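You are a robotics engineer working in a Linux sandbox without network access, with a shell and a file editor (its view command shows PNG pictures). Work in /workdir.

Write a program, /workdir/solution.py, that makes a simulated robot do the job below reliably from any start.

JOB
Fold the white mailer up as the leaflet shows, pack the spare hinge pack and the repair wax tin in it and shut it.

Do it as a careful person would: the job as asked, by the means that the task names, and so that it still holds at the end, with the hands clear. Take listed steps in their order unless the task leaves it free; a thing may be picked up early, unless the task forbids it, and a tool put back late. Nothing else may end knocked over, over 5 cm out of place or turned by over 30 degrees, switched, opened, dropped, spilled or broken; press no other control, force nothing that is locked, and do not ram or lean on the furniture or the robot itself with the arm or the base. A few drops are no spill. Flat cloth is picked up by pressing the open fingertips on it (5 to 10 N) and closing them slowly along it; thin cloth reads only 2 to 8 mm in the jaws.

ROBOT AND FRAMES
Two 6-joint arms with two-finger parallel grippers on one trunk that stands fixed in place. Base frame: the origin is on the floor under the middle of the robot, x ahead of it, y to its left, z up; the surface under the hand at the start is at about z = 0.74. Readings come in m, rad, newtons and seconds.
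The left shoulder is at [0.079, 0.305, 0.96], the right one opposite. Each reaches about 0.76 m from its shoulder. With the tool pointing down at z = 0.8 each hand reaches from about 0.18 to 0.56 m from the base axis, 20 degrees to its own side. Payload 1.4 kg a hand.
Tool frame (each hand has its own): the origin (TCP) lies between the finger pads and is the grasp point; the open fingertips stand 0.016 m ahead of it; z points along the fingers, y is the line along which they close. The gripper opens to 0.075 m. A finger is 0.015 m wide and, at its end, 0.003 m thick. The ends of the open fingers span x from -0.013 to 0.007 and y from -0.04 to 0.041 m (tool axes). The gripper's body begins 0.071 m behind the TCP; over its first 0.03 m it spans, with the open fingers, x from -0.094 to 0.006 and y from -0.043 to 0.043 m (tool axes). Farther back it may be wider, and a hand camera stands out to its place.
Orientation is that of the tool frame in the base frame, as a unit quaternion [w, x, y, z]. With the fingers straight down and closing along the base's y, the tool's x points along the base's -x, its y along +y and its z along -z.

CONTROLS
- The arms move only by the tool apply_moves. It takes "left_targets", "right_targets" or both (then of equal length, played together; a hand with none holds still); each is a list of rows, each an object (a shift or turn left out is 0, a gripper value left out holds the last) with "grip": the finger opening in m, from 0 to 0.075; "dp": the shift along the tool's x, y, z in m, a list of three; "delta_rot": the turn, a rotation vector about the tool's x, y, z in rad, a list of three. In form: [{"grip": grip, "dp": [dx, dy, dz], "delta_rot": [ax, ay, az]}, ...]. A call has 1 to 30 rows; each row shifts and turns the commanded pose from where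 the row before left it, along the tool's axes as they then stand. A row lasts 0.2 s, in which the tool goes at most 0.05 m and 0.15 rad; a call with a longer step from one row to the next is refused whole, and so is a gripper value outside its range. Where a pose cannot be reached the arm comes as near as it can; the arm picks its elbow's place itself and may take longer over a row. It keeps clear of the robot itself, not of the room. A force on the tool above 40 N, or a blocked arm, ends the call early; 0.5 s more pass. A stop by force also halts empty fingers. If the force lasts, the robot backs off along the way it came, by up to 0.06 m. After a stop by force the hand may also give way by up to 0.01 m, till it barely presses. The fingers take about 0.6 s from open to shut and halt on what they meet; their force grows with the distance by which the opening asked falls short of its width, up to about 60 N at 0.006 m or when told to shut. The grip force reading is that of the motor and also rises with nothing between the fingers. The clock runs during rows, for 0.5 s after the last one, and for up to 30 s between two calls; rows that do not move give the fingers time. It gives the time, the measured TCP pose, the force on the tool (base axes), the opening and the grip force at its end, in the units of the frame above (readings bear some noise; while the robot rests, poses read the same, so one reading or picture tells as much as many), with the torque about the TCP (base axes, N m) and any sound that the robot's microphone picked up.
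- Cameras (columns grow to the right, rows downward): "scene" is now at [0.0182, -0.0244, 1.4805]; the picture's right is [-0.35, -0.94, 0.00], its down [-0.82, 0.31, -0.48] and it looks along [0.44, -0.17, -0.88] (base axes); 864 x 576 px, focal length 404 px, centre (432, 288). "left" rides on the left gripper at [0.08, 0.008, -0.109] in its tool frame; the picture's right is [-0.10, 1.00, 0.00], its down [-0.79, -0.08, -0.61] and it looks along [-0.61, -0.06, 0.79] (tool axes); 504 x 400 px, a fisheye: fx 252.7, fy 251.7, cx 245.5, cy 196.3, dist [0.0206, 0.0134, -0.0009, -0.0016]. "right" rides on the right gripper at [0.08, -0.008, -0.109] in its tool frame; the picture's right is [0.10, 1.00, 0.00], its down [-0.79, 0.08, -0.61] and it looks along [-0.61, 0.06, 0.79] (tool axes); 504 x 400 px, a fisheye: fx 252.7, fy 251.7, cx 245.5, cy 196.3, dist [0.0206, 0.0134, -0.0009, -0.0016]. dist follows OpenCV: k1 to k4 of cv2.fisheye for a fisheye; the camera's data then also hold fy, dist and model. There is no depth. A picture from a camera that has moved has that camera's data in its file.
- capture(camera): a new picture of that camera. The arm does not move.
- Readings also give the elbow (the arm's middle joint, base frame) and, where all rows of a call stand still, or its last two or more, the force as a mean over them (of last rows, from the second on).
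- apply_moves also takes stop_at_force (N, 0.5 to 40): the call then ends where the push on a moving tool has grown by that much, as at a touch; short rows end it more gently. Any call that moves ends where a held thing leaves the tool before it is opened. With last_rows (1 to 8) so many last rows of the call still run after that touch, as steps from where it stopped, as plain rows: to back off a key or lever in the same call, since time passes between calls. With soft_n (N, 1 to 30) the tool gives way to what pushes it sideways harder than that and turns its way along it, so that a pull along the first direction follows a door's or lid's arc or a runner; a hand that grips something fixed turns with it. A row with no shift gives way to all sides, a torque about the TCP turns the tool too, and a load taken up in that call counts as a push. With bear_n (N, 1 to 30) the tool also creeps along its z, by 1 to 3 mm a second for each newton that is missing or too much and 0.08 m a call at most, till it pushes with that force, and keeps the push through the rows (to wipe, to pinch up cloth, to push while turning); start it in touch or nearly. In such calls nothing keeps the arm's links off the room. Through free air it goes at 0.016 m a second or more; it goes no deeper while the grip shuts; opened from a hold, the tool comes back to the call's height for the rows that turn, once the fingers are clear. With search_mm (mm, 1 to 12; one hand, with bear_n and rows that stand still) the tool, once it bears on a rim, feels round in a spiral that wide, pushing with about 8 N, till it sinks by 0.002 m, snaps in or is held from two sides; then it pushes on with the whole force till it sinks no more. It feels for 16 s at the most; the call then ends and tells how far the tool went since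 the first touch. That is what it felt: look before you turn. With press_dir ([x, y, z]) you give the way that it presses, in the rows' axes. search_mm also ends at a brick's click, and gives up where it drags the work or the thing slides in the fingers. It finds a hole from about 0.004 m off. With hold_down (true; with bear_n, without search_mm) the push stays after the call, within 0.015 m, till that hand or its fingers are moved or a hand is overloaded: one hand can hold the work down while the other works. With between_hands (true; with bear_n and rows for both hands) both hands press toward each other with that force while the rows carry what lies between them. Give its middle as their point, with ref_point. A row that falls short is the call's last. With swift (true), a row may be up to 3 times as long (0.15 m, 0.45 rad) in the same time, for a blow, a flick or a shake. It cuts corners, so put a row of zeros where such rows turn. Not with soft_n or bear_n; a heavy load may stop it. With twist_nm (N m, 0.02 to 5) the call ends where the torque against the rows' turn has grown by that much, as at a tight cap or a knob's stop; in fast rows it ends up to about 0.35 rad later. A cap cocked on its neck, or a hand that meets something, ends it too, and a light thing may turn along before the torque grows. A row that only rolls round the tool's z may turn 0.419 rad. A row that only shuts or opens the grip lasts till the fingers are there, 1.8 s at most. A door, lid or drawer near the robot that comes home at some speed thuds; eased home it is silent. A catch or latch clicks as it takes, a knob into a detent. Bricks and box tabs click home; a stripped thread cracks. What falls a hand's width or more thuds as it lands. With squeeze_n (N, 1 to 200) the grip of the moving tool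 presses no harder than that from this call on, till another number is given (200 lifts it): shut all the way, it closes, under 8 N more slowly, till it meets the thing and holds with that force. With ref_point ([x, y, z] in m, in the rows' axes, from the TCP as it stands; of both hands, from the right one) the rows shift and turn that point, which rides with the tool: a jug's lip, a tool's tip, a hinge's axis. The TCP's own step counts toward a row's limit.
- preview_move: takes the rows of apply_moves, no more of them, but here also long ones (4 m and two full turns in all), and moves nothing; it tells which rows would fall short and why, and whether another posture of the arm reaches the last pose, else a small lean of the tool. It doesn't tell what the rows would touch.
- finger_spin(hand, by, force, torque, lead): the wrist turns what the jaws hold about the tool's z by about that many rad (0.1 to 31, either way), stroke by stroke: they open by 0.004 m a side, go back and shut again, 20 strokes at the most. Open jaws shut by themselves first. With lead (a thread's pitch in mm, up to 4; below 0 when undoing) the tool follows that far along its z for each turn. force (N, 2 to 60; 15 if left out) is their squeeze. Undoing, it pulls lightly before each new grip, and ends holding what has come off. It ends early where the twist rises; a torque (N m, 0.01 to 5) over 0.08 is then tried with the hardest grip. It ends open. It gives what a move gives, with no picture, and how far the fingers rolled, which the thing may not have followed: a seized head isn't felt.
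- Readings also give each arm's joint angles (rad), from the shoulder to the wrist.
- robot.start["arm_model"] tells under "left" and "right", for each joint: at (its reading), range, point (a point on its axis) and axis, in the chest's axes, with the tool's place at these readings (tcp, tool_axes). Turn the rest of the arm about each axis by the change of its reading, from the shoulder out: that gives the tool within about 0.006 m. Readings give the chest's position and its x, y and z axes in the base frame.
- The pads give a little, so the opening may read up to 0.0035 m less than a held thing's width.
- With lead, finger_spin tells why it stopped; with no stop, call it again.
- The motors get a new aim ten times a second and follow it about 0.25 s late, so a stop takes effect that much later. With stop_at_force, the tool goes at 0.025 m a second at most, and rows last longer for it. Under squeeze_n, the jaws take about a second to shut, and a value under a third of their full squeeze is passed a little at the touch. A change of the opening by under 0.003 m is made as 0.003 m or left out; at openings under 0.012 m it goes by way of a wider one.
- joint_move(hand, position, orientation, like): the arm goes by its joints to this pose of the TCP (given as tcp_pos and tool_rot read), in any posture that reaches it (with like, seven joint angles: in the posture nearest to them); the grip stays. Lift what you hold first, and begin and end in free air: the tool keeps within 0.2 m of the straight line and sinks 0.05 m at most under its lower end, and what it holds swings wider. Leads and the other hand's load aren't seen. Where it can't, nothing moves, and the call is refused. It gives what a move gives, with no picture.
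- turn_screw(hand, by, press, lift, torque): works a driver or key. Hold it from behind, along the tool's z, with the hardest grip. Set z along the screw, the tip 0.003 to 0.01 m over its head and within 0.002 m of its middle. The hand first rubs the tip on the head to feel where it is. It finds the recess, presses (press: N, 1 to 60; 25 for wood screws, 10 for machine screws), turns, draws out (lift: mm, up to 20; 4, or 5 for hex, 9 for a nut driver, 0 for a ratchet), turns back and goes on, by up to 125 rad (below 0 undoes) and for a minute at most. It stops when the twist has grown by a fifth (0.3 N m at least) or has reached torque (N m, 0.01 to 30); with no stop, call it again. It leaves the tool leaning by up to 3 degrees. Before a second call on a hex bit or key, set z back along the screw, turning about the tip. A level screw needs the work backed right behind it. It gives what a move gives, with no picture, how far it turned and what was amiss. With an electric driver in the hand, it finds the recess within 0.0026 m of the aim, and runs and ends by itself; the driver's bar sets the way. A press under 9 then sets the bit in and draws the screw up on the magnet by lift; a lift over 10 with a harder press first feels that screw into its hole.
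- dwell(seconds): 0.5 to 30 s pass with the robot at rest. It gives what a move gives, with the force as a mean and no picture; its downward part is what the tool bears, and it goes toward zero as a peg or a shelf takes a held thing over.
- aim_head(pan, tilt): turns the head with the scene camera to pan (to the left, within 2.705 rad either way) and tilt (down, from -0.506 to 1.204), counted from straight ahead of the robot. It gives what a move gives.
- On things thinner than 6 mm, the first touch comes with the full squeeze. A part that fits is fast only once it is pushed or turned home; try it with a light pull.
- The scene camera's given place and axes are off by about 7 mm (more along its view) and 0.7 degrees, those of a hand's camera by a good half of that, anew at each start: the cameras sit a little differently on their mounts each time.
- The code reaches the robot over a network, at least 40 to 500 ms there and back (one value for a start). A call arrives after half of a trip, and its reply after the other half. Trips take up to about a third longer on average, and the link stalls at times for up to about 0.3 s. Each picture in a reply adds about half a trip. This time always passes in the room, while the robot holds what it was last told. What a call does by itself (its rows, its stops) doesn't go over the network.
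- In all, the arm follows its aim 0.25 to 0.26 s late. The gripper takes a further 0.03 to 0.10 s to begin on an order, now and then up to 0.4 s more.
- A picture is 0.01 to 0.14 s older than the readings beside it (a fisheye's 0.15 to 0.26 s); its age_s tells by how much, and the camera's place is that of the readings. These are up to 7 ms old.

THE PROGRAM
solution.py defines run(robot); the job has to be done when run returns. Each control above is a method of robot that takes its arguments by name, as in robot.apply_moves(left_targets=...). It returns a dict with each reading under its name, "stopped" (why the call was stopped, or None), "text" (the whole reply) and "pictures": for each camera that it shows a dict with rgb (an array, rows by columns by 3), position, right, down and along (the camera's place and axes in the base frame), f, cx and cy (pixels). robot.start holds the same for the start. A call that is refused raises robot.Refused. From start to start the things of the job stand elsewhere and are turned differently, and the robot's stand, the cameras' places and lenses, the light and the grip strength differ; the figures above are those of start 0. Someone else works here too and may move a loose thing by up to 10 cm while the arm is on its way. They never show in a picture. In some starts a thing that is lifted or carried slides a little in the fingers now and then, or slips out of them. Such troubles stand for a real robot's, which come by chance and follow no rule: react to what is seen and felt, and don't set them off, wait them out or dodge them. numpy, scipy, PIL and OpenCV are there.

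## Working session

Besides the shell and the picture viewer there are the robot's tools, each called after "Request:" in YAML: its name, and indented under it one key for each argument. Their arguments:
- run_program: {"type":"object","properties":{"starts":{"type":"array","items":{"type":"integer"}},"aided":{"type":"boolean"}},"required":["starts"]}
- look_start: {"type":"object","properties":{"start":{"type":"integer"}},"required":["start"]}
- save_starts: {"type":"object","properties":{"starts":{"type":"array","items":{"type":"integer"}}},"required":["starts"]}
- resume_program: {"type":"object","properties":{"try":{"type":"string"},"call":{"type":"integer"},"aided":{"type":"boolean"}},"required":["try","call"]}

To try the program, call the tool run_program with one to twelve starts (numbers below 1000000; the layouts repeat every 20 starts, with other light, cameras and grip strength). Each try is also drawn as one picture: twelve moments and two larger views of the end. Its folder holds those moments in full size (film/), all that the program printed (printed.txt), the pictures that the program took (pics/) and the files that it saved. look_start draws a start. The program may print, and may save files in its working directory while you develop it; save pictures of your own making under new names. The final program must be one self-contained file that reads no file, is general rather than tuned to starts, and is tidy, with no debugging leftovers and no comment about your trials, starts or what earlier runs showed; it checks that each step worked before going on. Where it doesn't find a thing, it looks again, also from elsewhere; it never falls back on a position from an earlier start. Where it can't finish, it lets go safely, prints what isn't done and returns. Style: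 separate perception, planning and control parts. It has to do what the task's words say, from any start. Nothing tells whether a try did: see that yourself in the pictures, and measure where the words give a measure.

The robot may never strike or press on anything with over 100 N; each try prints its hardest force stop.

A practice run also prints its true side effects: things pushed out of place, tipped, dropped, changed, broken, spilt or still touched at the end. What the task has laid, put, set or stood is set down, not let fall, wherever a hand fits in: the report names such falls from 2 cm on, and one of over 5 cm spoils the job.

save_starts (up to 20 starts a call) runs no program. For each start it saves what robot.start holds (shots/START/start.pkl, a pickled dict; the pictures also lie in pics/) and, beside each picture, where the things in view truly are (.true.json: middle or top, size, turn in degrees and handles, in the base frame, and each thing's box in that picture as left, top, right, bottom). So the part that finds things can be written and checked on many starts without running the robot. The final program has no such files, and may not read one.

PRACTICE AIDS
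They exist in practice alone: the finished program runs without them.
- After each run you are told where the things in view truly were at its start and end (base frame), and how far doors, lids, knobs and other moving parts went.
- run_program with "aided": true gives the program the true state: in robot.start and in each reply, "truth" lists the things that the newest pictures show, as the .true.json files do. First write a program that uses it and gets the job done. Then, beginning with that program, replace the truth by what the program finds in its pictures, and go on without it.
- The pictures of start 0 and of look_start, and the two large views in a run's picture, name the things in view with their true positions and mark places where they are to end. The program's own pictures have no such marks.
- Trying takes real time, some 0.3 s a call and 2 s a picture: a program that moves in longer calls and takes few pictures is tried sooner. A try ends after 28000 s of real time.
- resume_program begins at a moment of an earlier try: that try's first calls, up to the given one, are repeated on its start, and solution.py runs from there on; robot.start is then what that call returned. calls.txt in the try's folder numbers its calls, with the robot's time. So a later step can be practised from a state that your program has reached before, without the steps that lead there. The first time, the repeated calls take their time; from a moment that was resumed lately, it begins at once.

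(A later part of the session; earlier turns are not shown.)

View /workdir/tmp/a.png

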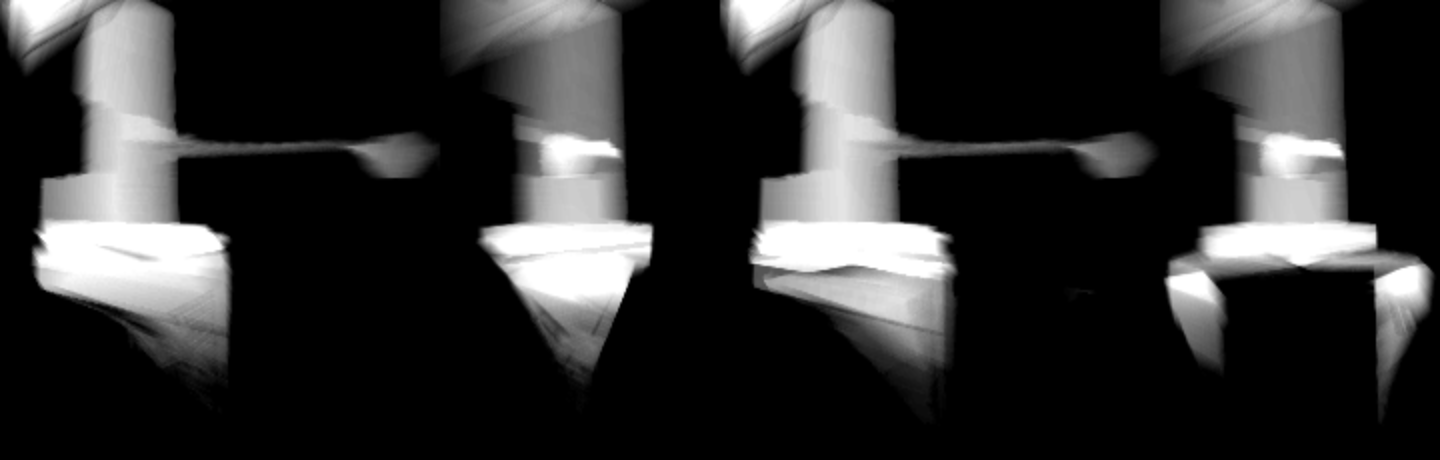

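```bash
cd /workdir && ls && cat dev.py && cat ctl.py
```

```text
__pycache__
ctl.py
dev.py
dry.py
last.sh
mont.py
pics
plot.py
runs
shots
solution.py
start0
tmp
import numpy as np, pickle, cv2
from scipy.spatial.transform import Rotation as Rot
np.set_printoptions(precision=4,suppress=True,linewidth=200)
def T(R=np.eye(3),p=(0,0,0)):
    M=np.eye(4); M[:3,:3]=R; M[:3,3]=p; return M
def rv(v): return Rot.from_rotvec(np.asarray(v,float)).as_matrix()
def logR(R): return Rot.from_matrix(R).as_rotvec()
def q2R(q): return Rot.from_quat([q[1],q[2],q[3],q[0]]).as_matrix()
def unit(v):
    v=np.asarray(v,float); return v/np.linalg.norm(v)
def frame(z,x):
    z=unit(z); x=np.asarray(x,float); x=unit(x-z*(x@z)); return np.column_stack([x,np.cross(z,x),z])
def inv(M): return T(M[:3,:3].T,-M[:3,:3].T@M[:3,3])
J=[0,1,3,4,5,6]
class Kin:
    def __init__(s,m,chest=(0,0,0.96)):
        s.q0=np.array(m['at'])[J]; s.lim=np.array(m['range'])[J]
        s.pt=np.array(m['point'])[J]+chest; s.ax=np.array([unit(a) for a in np.array(m['axis'])[J]])
        U,_,V=np.linalg.svd(np.array(m['tool_axes']).T)
        s.T0=T(U@V,np.array(m['tcp'])+chest)
        s.K=[np.array([[0,-a[2],a[1]],[a[2],0,-a[0]],[-a[1],a[0],0]]) for a in s.ax]
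    def chain(s,q):
        R=np.eye(3); p=np.zeros(3); P=[];A=[]
        for i in range(6):
            P.append(R@s.pt[i]+p); A.append(R@s.ax[i])
            d=q[i]-s.q0[i]; K=s.K[i]; r=np.eye(3)+np.sin(d)*K+(1-np.cos(d))*K@K
            p=p+R@(s.pt[i]-r@s.pt[i]); R=R@r
        return T(R,p)@s.T0,np.array(P),np.array(A)
    def fk(s,q): return s.chain(q)[0]
    def jac(s,q):
        M,P,A=s.chain(q); return M,np.vstack([np.cross(A,M[:3,3]-P).T,A.T])
    def ik(s,M,q=None,n=60):
        q=(s.q0 if q is None else q).copy()
        for _ in range(n):
            C,Jm=s.jac(q); e=np.r_[M[:3,3]-C[:3,3],0.2*logR(M[:3,:3]@C[:3,:3].T)]
            if np.linalg.norm(e)<2e-5: break
            Jm[3:]*=0.2
            d=np.linalg.solve(Jm.T@Jm+1e-5*np.eye(6),Jm.T@e); m=np.abs(d).max()
            q=np.clip(q+d*min(1,0.4/m),s.lim[:,0],s.lim[:,1])
        return q,np.linalg.norm(e)
class Bot:
    def __init__(s,robot,cmd=None):
        s.r=robot; s.last=robot.start; s.n=0
        s.am=robot.start.get('arm_model') or pickle.load(open('/workdir/shots/0/start.pkl','rb'))['arm_model']
        s.kin={h:Kin(s.am[h]) for h in ('left','right')}
        s.cmd=cmd or {h:s.pose(h) for h in ('left','right')}
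        s.log=[]
    def pose(s,h): return T(q2R(s.last[h+'_tool_rot']),s.last[h+'_tcp_pos'])
    def q(s,h): return np.array(s.last[h+'_joint angles'])[J]
    def F(s,h): return np.array(s.last.get(h+'_mean force',s.last[h+'_wrist_force']))
    def take(s,r):
        s.n+=1
        if 'left_tcp_pos' in r:
            s.last=r
            for l in r['text'].split('\n'):
                if not l.startswith(('time_s','left_','right_','chest','head pan','left joints allow','right joints allow')): print('  !',s.n,l[:400])
        s.log.append(({k:v for k,v in r.items() if k not in('pictures','text')},{h:s.cmd[h].copy() for h in s.cmd}))
        return r
    def go(s,left=None,right=None,v=0.03,w=0.12,gl=None,gr=None,hold=0,**kw):
        """left/right: pose or list of poses (same count), commanded"""
        P={h:([p] if isinstance(p,np.ndarray) else list(p)) for h,p in (('left',left),('right',right)) if p is not None}
        G={'left':gl,'right':gr}
        for h in G:
            if G[h] is not None and h not in P: P[h]=[s.cmd[h]]*(len(next(iter(P.values()))) if P else 1)
        n=max(len(p) for p in P.values())
        for h in P: P[h]=P[h]+[P[h][-1]]*(n-len(P[h]))
        seq={h:[s.cmd[h]] for h in P}
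        for i in range(n):
            k=1
            for h in P:
                a,b=seq[h][-1],P[h][i]
                k=max(k,int(np.ceil(np.linalg.norm(b[:3,3]-a[:3,3])/v-1e-6)),int(np.ceil(np.linalg.norm(logR(a[:3,:3].T@b[:3,:3]))/w-1e-6)))
            for h in P:
                a,b=seq[h][-1],P[h][i]; r=logR(a[:3,:3].T@b[:3,:3])
                seq[h]+=[T(a[:3,:3]@rv(r*j/k),a[:3,3]+(b[:3,3]-a[:3,3])*j/k) for j in range(1,k+1)]
        for h in P: seq[h]+=[seq[h][-1]]*hold
        N=len(next(iter(seq.values())))-1
        for i in range(0,N,30):
            args={}
            for h in P:
                rows=[]
                for j in range(i,min(N,i+30)):
                    D=inv(seq[h][j])@seq[h][j+1]
                    row={'dp':D[:3,3].tolist(),'delta_rot':logR(D[:3,:3]).tolist()}
                    if G[h] is not None: row['grip']=float(G[h])
                    rows.append(row)
                args[h+'_targets']=rows; s.cmd[h]=seq[h][min(N,i+30)]
            r=s.take(s.r.apply_moves(**args,**kw))
            if r['stopped']:
                print('STOPPED',s.n,r['stopped']); break
        return r
    def err(s,h):
        a,b=s.pose(h),s.cmd[h]; return np.round((b[:3,3]-a[:3,3])*1000,1),np.round(np.degrees(logR(b[:3,:3]@a[:3,:3].T)),1)
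    def show(s,h,tag=''):
        print(s.n,tag,h[0],'p',np.round(s.pose(h)[:3,3]*1000,1),'cmd-p',*s.err(h),'F',np.round(s.F(h),1),'w',s.last[h+'_width'])
    def cap(s,c,name=None):
        r=s.take(s.r.capture(camera=c)); p=r['pictures'][c]
        s.truth={t['name'].replace('white mailer ',''):t for t in r.get('truth',[])}
        p['robot']={k:v for k,v in s.last.items() if k not in('pictures','text')}; p['truth']=s.truth
        if name:
            pickle.dump(p,open(f'{name}.pkl','wb'))
        return p
    def angles(s): 
        return ' '.join(f"{''.join(w[0] for w in k.split())}={t['now']:.0f}" for k,t in s.truth.items() if 'now' in t and abs(t['now'])>0.4)
def mailer(truth):
    if isinstance(truth,list): truth={t['name']:t for t in truth}
    m=truth['white mailer']
    return T(rv([0,0,np.radians(m['yaw'])]),[m['centre'][0],m['centre'][1],0.74])
def R2q(R):
    q=Rot.from_matrix(R).as_quat(); return [float(q[3]),float(q[0]),float(q[1]),float(q[2])]
def jmove(b,h,M):
    r=b.take(b.r.joint_move(hand=h,position=M[:3,3].tolist(),orientation=R2q(M[:3,:3]))); b.cmd[h]=M.copy(); return r
def jpath(b,h,q,q0=None,n=None):
    k=b.kin[h]; q0=k.ik(b.cmd[h],b.q(h))[0] if q0 is None else q0
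    n=n or int(np.abs(q-q0).max()/0.08)+1
    return [k.fk(q0+(q-q0)*i/n) for i in range(1,n+1)]
def project(cam,P,pose=None):
    if pose is None: pose=campose(cam)
    X=(np.asarray(P)-pose[:3,3])@pose[:3,:3]
    if cam.get('model')=='fisheye':
        r=np.hypot(X[...,0],X[...,1])+1e-12; t=np.arctan2(r,X[...,2]); k=cam['dist']; t2=t*t
        d=t*(1+t2*(k[0]+t2*(k[1]+t2*(k[2]+t2*k[3]))))/r
        return np.stack([cam['cx']+cam['f']*d*X[...,0],cam['cy']+cam['fy']*d*X[...,1]],-1)
    return np.stack([cam['cx']+cam['f']*X[...,0]/X[...,2],cam['cy']+cam['f']*X[...,1]/X[...,2]],-1)
def campose(cam):
    U,_,V=np.linalg.svd(np.column_stack([cam['right'],cam['down'],cam['along']])); return T(U@V,cam['position'])
def tf(M,P): return np.asarray(P)@M[:3,:3].T+M[:3,3]
def rectify(cam,B,x0,x1,y0,y1,res,pose=None,z=0.003):
    xs=np.arange(x0,x1,res); ys=np.arange(y1,y0,-res); X,Y=np.meshgrid(xs,ys)
    uv=project(cam,tf(B,np.stack([X,Y,np.full_like(X,z)],-1)),pose).astype(np.float32)
    return cv2.remap(cam['rgb'],uv[...,0],uv[...,1],cv2.INTER_CUBIC)
def Rx(a): return rv([a,0,0])
def Ry(a): return rv([0,a,0])
def Rz(a): return rv([0,0,a])
LIM=np.array([[-2.58,3.0],[-1.536,2.059],[0.035,3.054],[-1.536,1.536],[0.035,3.107],[-2.059,2.059]])
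def aik(h,M):
    """analytic IK -> (q, margin rad); margin<0 unreachable"""
    s=1 if h=='right' else -1
    R=M[:3,:3]@np.diag([-1,1,-1.]); W=M[:3,3]+R@[0.044,0,0.166]-[0.06,-s*0.3,0.96]
    az=np.arctan2(W[1],W[0]); A=Rz(-az)@R
    b=-np.arcsin(np.clip(A[1,2],-1,1)); a=np.arctan2(A[0,2],A[2,2]); c=np.arctan2(A[1,0],A[1,1])
    r=np.hypot(W[0],W[1])-0.02+0.074*np.sin(a); z=W[2]+0.074*np.cos(a)
    L1,L2=0.264,np.hypot(0.245,0.06); d=np.hypot(r,z); ce=(d*d-L1*L1-L2*L2)/(2*L1*L2)
    if abs(ce)>1: return np.zeros(6),-(abs(ce)-1)-0.01
    e=np.arccos(ce); q2=np.arctan2(r,z)-np.arctan2(L2*np.sin(e),L1+L2*np.cos(e)); q3=e+np.arctan2(0.06,0.245)
    q4=a-q2-q3+np.pi
    q=np.array([s*az,q2,q3,q4,np.pi/2-s*b,-s*c])
    return q,min((q-LIM[:,0]).min(),(LIM[:,1]-q).min(),e-0.15)
def tool(B,tip,z,x,off=(0,0,0.016)):
    """pose with tool point off at mailer-frame tip (mm); z,x directions in the mailer frame"""
    R=frame(z,x); return B@T(R,np.array(tip)/1000-R@np.array(off))
def tipof(b,h,B,off=(0,0,0.016)): return np.round(tf(inv(B)@b.pose(h),off)*1000,1)
def afk(h,q,pts=False):
    s=1 if h=='right' else -1
    A=T(Rz(s*q[0]),[0.06,-s*0.3,0.96])@T(Ry(q[1]),[0.02,0,0]); Bm=A@T(Ry(q[2]-np.pi/2),[0,0,0.264]); C=Bm@T(Ry(q[3]-np.pi/2),[0.245,0,0.06])
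    D=C@T(Rx(-s*(q[4]-np.pi/2)),[0,0,-0.074]); M=D@T(Rz(-s*q[5]))@T(np.diag([-1,1,-1.]),[-0.044,0,-0.166])
    if not pts: return M
    P=np.array([[0.06,-s*0.3,0.96],A[:3,3],Bm[:3,3],C[:3,3],D[:3,3],D[:3,3]]); X=np.array([[0,0,s],A[:3,1],A[:3,1],A[:3,1],-s*C[:3,0],-s*D[:3,2]])
    return M,P,X
def ajac(h,q,p=None):
    M,P,X=afk(h,q,True); p=M[:3,3] if p is None else p
    return np.vstack([np.cross(X,p-P).T,X.T])
def jline(b,h,q,step=0.05):
    q0=aik(h,b.cmd[h])[0]; n=int(np.abs(q-q0).max()/step)+1
    return [afk(h,q0+(q-q0)*i/n) for i in range(1,n+1)]
from dev import *
FR=np.array([6,27,17,23,18,16])*1e-3; BI=np.array([0,-5,-3,1,0,0])*1e-3; KP=np.array([80,80,80,10,10,10.])
H=('left','right')
class W:
    """waypoint: pose, force (base axes, on the world, at the tip), grip, joint-interpolated"""
    def __init__(s,M,F=(0,0,0),g=None,j=False,at=(0,0,0.016)): s.M=M; s.F=np.array(F,float); s.g=g; s.j=j; s.at=at
class Ctl(Bot):
    def __init__(s,robot,state=None):
        super().__init__(robot)
        s.qd={h:aik(h,s.pose(h))[0] for h in H}; s.sg={h:np.zeros(6) for h in H}; s.Fd={h:np.zeros(3) for h in H}; s.bias={h:BI.copy() for h in H}; s.at={h:(0,0,0.016) for h in H}
        s.ref={h:s.qd[h].copy() for h in H}; s.g={h:s.last[h+'_width'] for h in H}; s.states={}
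        if state: s.__dict__.update(pickle.loads(state))
    def state(s): return pickle.dumps({k:s.__dict__[k] for k in ('qd','sg','Fd','bias','at','ref','g','cmd','n')})
    def take(s,r):
        r=super().take(r); s.states[s.n]=s.state(); return r
    def des(s,h): return afk(h,s.qd[h])
    def go(s,left=None,right=None,v=0.02,w=0.08,hold=0,**kw):
        P={h:[x if isinstance(x,W) else W(x) for x in (p if isinstance(p,list) else [p])] for h,p in (('left',left),('right',right)) if p is not None}
        n=max(map(len,P.values()))
        for h in P: P[h]=P[h]+[P[h][-1]]*(n-len(P[h]))
        seq={h:[] for h in P}
        for i in range(n):
            k=1; Q={}
            for h in P:
                a,b=s.des(h),P[h][i].M; Q[h],m=aik(h,b)
                if m<0.0: raise RuntimeError(f'unreachable {h} wp{i} {Q[h]} {m} {b}')
                k=max(k,np.linalg.norm(b[:3,3]-a[:3,3])/v,np.linalg.norm(logR(a[:3,:3].T@b[:3,:3]))/w,np.abs(Q[h]-s.qd[h]).max()/w)
            k=int(np.ceil(k-1e-6))
            for h in P:
                wp=P[h][i]; a,b=s.des(h),wp.M; q0=s.qd[h]; F0=s.Fd[h]; s.at[h]=wp.at
                pa,pb=tf(a,wp.at),tf(b,wp.at); r=logR(a[:3,:3].T@b[:3,:3])
                if wp.g is not None: s.g[h]=wp.g
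                for j in range(1,k+1):
                    u=j/k
                    if wp.j: q=q0+(Q[h]-q0)*u
                    else:
                        R=a[:3,:3]@rv(r*u); q,m=aik(h,T(R,pa+(pb-pa)*u-R@np.array(wp.at)))
                        if m<0.0: raise RuntimeError(f'unreachable {h} wp{i} u={u} {q} {m}')
                    d=q-s.ref[h]; mv=np.abs(d)>0.0015
                    s.sg[h]=np.where(mv,np.sign(d),s.sg[h]); s.ref[h]=np.where(mv,q,s.ref[h])
                    F=F0+(wp.F-F0)*u; tau=ajac(h,q,tf(afk(h,q),wp.at))[:3].T@F
                    qc=np.clip(q+s.bias[h]+FR*s.sg[h]+tau/KP,LIM[:,0]+0.005,LIM[:,1]-0.005)
                    seq[h].append((afk(h,qc),s.g[h]))
                s.qd[h]=Q[h]; s.Fd[h]=wp.F
        rows={h:[] for h in P}; cur=dict(s.cmd); cmds=[]
        for i in range(len(seq[h])):
            D={h:inv(cur[h])@seq[h][i][0] for h in P}
            k=int(max(max(np.linalg.norm(d[:3,3])/0.048,np.linalg.norm(logR(d[:3,:3]))/0.145) for d in D.values()))+1
            a=dict(cur)
            for j in range(1,k+1):
                for h in P:
                    M=a[h]@T(rv(logR(D[h][:3,:3])*j/k),D[h][:3,3]*j/k); d=inv(cur[h])@M; cur[h]=M
                    rows[h].append({'dp':d[:3,3].tolist(),'delta_rot':logR(d[:3,:3]).tolist(),'grip':float(min(0.075,seq[h][i][1]))})
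                cmds.append(dict(cur))
        for _ in range(hold):
            for h in P: rows[h].append({'dp':[0,0,0]})
            cmds.append(dict(cur))
        for i in range(0,len(cmds),30):
            s.cmd=cmds[min(i+30,len(cmds))-1]
            r=s.take(s.r.apply_moves(**{h+'_targets':rows[h][i:i+30] for h in P},**kw))
            if r['stopped'] or 'out of reach' in r['text']: raise RuntimeError('stopped '+str(r['stopped']))
        return r
    def miss(s,h,B):
        return np.round((tf(inv(B)@s.pose(h),s.at[h])-tf(inv(B)@s.des(h),s.at[h]))*1000,1)
    def save(s): pickle.dump((s.log,s.states),open('log.pkl','wb')); print(' '*3000)
def resume(robot,run,n):
    return Ctl(robot,pickle.load(open(f'/workdir/runs/{run}/log.pkl','rb'))[1][n])
```

```bash
cd /workdir && cat solution.py && cat dry.py && cat mont.py && cat last.sh && ls runs start0/pics
```

```text
import sys; sys.path.insert(0,'/workdir')
from ctl import *
def run(robot):
    b=Ctl(robot)
    try: body(b,robot)
    except RuntimeError as e: print(e)
    b.save()
def body(b,robot):
    B=mailer(robot.start['truth']); V=lambda *v: B[:3,:3]@v
    b.take(robot.aim_head(pan=0,tilt=1.1))
    L=lambda x,y,z: tool(B,[x,y,z],[0.5,0.3,-1],[-0.5,-1,0])
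    def st(tag,cap=True):
        if cap: b.cap('scene')
        m=b.truth['white mailer'] if cap else None
        print(b.n,tag,'L',b.miss('left',B),'R',b.miss('right',B),np.round(B[:3,:3].T@b.F('right'),1),b.angles() if cap else '',(m['centre'],m['yaw']) if cap else '')
    y=95
    off=(0,0.02*np.sign(frame([-1,0,-1],[0,-1,0])[0,1]),0.016)
    Rr=lambda x,z,t,F=(0,0,0): W(tool(B,[x,y,z],[-np.sin(t),0.35,-np.cos(t)],[0,-1,0],off),F,at=off)
    b.go(left=W(L(-20,0,40),g=0,j=True),right=W(Rr(200,40,1.1).M,g=0.04,j=True,at=off),hold=1); st('above',False)
    b.go(left=[L(-20,0,15),W(L(-20,0,15),[0,0,-9])],right=[Rr(190,0,1.1),Rr(190,0,1.1,[0,0,-2])],v=0.01,hold=2); st('down',False)
    b.go(right=[Rr(160,0,1.1,V(-1,0,-1.5)),Rr(145,0,1.1,V(-1,0,0))],v=0.005,hold=2); st('in'); b.cap('right')
    for a in (20,40,60,75,90,105,120,135,150,165):
        arc=lambda d: Rr(105+42*np.cos(np.radians(d))+3*np.sin(np.radians(d)),42*np.sin(np.radians(d))+2,1.1)
        b.go(right=[arc(d) for d in np.arange(0,a+1,5)],v=0.01,hold=2); st(('fold',a))
        b.go(right=[arc(d) for d in np.arange(a,-1,-15)]+[arc(0)],hold=2); st('rel')
    b.take(robot.dwell(seconds=10)); st('10s')
    b.take(robot.dwell(seconds=30)); st('40s')
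"""dry run of solution.py on a perfect mock robot: dry.py START"""
import sys, os, json, io, contextlib, importlib.util; sys.path.insert(0,'/workdir')
from dev import *
class Mock:
    class Refused(Exception): pass
    def __init__(s,n):
        s.start=pickle.load(open(f'/workdir/shots/{n}/start.pkl','rb')); s.start['truth']=json.load(open(f'/workdir/shots/{n}/pics/000_scene.true.json'))['things']
        s.M={h:T(q2R(s.start[h+'_tool_rot']),s.start[h+'_tcp_pos']) for h in ('left','right')}; s.g={h:0.075 for h in s.M}; s.trace=[]
    def rep(s):
        r=dict(s.start); r['text']='time_s: 0'
        for h,M in s.M.items(): r[h+'_tcp_pos']=M[:3,3].tolist(); r[h+'_tool_rot']=R2q(M[:3,:3]); r[h+'_width']=s.g[h]
        return r
    def apply_moves(s,left_targets=None,right_targets=None,**k):
        for h,rows in (('left',left_targets),('right',right_targets)):
            for r in rows or []:
                s.M[h]=s.M[h]@T(rv(r.get('delta_rot',[0,0,0])),r.get('dp',[0,0,0])); s.g[h]=r.get('grip',s.g[h])
        return s.rep()
    def __getattr__(s,n): return lambda **k: s.rep()
if __name__=='__main__':
    sp=importlib.util.spec_from_file_location('sol','/workdir/solution.py'); m=importlib.util.module_from_spec(sp); sp.loader.exec_module(m)
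    os.chdir('/workdir/tmp'); f=io.StringIO()
    with contextlib.redirect_stdout(f): m.run(Mock(int(sys.argv[1])))
    print('\n'.join(f.getvalue().strip().split('\n')[-int(sys.argv[2]) if len(sys.argv)>2 else -5:]))
import sys, cv2, numpy as np, pickle
# usage: mont.py out cols scale files...   (file may be path:x0,y0,x1,y1)
out,cols,sc=sys.argv[1],int(sys.argv[2]),float(sys.argv[3]); ims=[]
for f in sys.argv[4:]:
    crop=None
    if ':' in f: f,c=f.split(':'); crop=list(map(int,c.split(',')))
    im=pickle.load(open(f,'rb'))['rgb'][:,:,::-1].copy() if f.endswith('.pkl') else cv2.imread(f)
    if crop: im=im[crop[1]:crop[3],crop[0]:crop[2]]
    im=cv2.resize(im,None,fx=sc,fy=sc,interpolation=cv2.INTER_CUBIC if sc>1 else cv2.INTER_AREA)
    cv2.putText(im,f.split('/')[-1][:-4],(3,13),0,0.45,(0,255,255),1); ims.append(im)
H=max(i.shape[0] for i in ims); W=max(i.shape[1] for i in ims)
M=np.zeros((H*((len(ims)+cols-1)//cols),W*cols,3),np.uint8)
for k,i in enumerate(ims): M[k//cols*H:k//cols*H+i.shape[0],k%cols*W:k%cols*W+i.shape[1]]=i
cv2.imwrite(out,M)
ls -d /workdir/runs/*/ | sort | tail -${1:-1} | sed 's,/$,,'
runs:
002_start11
003_start11
004_start6
005_start11
006_start11
007_start11
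008_start11
009_start7
010_start15
010_start4
011_start7
012_start7
013_start7

start0/pics:
000_left.json
000_left.png
000_right.json
000_right.png
000_scene.json
000_scene.png
```

View /workdir/start0/pics/000_scene.png

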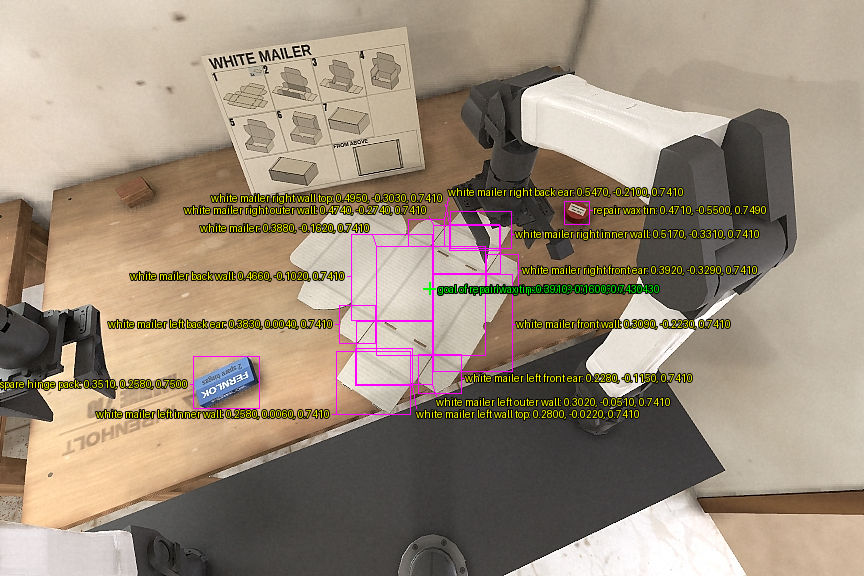

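```bash
cd /workdir && ls pics tmp runs/013_start7 runs/013_start7/film && cat shots/0/pics/000_scene.true.json | head -c 3500
```

```text
pics:

runs/013_start7:
calls.txt
film
film.png
log.pkl
pics
printed.txt
solution.py

runs/013_start7/film:
00_0s.png
01_10s.png
02_17s.png
03_25s.png
04_37s.png
05_45s.png
06_54s.png
07_64s.png
08_75s.png
09_87s.png
10_101s.png
11_132s.png

tmp:
a.png
carve.py
geo.py
leaf.png
log.pkl
m0.png
m12.png
m16.png
m4.png
m8.png
t.py
{"time_s": 0.0, "things": [{"name": "white mailer", "centre": [0.388, -0.162, 0.741], "size": [0.216, 0.133, 0.003], "yaw": -52.0, "tilt": 0, "foot_top_z": [0.74, 0.743], "box": [376, 246, 485, 355]}, {"name": "spare hinge pack", "centre": [0.351, 0.258, 0.75], "size": [0.1, 0.052, 0.021], "yaw": 98.0, "tilt": 0, "foot_top_z": [0.74, 0.761], "box": [193, 356, 259, 408]}, {"name": "white mailer inside", "top": [0.391, -0.16, 0.743], "size": [0.172, 0.106], "yaw": -52.0}, {"name": "repair wax tin", "centre": [0.471, -0.55, 0.749], "size": [0.052, 0.052, 0.019], "yaw": -140.0, "tilt": 0, "foot_top_z": [0.74, 0.759], "box": [564, 201, 589, 224]}, {"name": "white mailer front wall", "centre": [0.309, -0.223, 0.741], "moves": "turns", "axis": [-0.61, 0.79, 0.0], "pivot": [0.335, -0.203, 0.741], "now": 0.0, "shut_open": [90.0, 0.0], "box": [433, 274, 512, 371]}, {"name": "white mailer right front ear", "centre": [0.392, -0.329, 0.741], "handles": [[0.41, -0.346, 0.741]], "moves": "turns", "axis": [-0.79, -0.61, 0.0], "pivot": [0.373, -0.306, 0.741], "now": -0.0, "shut_open": [90.0, 0.0], "box": [486, 254, 518, 287]}, {"name": "white mailer right outer wall", "centre": [0.474, -0.274, 0.741], "moves": "turns", "axis": [-0.79, -0.61, 0.0], "pivot": [0.454, -0.248, 0.741], "now": 0.0, "shut_open": [90.0, 0.0], "box": [433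, 225, 500, 273]}, {"name": "white mailer right wall top", "centre": [0.495, -0.303, 0.741], "moves": "turns", "axis": [-0.79, -0.61, 0.0], "pivot": [0.493, -0.3, 0.741], "now": 0.0, "shut_open": [90.0, 0.0], "box": [449, 224, 499, 250]}, {"name": "white mailer left front ear", "centre": [0.228, -0.115, 0.741], "handles": [[0.216, -0.093, 0.741]], "moves": "turns", "axis": [0.79, 0.61, 0.0], "pivot": [0.245, -0.14, 0.741], "now": -0.0, "shut_open": [90.0, 0.0], "box": [418, 354, 461, 393]}, {"name": "white mailer right inner wall", "centre": [0.517, -0.331, 0.741], "handles": [[0.532, -0.35, 0.741]], "moves": "turns", "axis": [-0.79, -0.61, 0.0], "pivot": [0.497, -0.305, 0.741], "now": 0.0, "shut_open": [90.0, 0.0], "box": [450, 211, 511, 248]}, {"name": "white mailer left outer wall", "centre": [0.302, -0.051, 0.741], "moves": "turns", "axis": [0.79, 0.61, 0.0], "pivot": [0.322, -0.076, 0.741], "now": 0.0, "shut_open": [90.0, 0.0], "box": [356, 321, 432, 384]}, {"name": "white mailer back wall", "centre": [0.466, -0.102, 0.741], "moves": "turns", "axis": [0.61, -0.79, 0.0], "pivot": [0.44, -0.122, 0.741], "now": -0.0, "shut_open": [90.0, 0.0], "box": [351, 234, 432, 320]}, {"name": "white mailer right back ear", "centre": [0.547, -0.21, 0.741], "handles": [[0.559, -0.232, 0.741]], "moves": "turns", "axis": [-0.79, -0.61, 0.0], "pivot": [0.531, -0.185, 0.741], "now": 0.0, "shut_open": [90.0, 0.0], "box": [408, 219, 444, 246]}, {"name": "white mailer left wall top", "centre": [0.28, -0.022, 0.741], "moves": "turns", "axis": [0.79, 0.61, 0.0], "pivot": [0.282, -0.025, 0.741], "now": 0.0, "shut_open": [90.0, 0.0], "box": [355, 348, 412, 385]}, {"name": "white mailer left back ear", "centre": [0.383, 0.004, 0.741], "handles": [[0.365, 0.021, 0.741]], "moves": "turns", "axis":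 [0.79, 0.61, 0.0], "pivot": [0.403, -0.018, 0.741], "now": 0.0, "shut_open": [90.0, 0.0], "box": [339, 305, 375, 343]}, {"name": "white mailer left inner wall", "centre": [0.258, 0.006, 0.741], "handles": [[0.244, 0.025, 0.741]], "moves": "turns", "axis": [0.79, 0.61, 0.0], "pivot": [0.278, -0.02, 0.741], "now": 0.0, "shut_open": [90.0, 0.0], "box": [336, 351, 4
```

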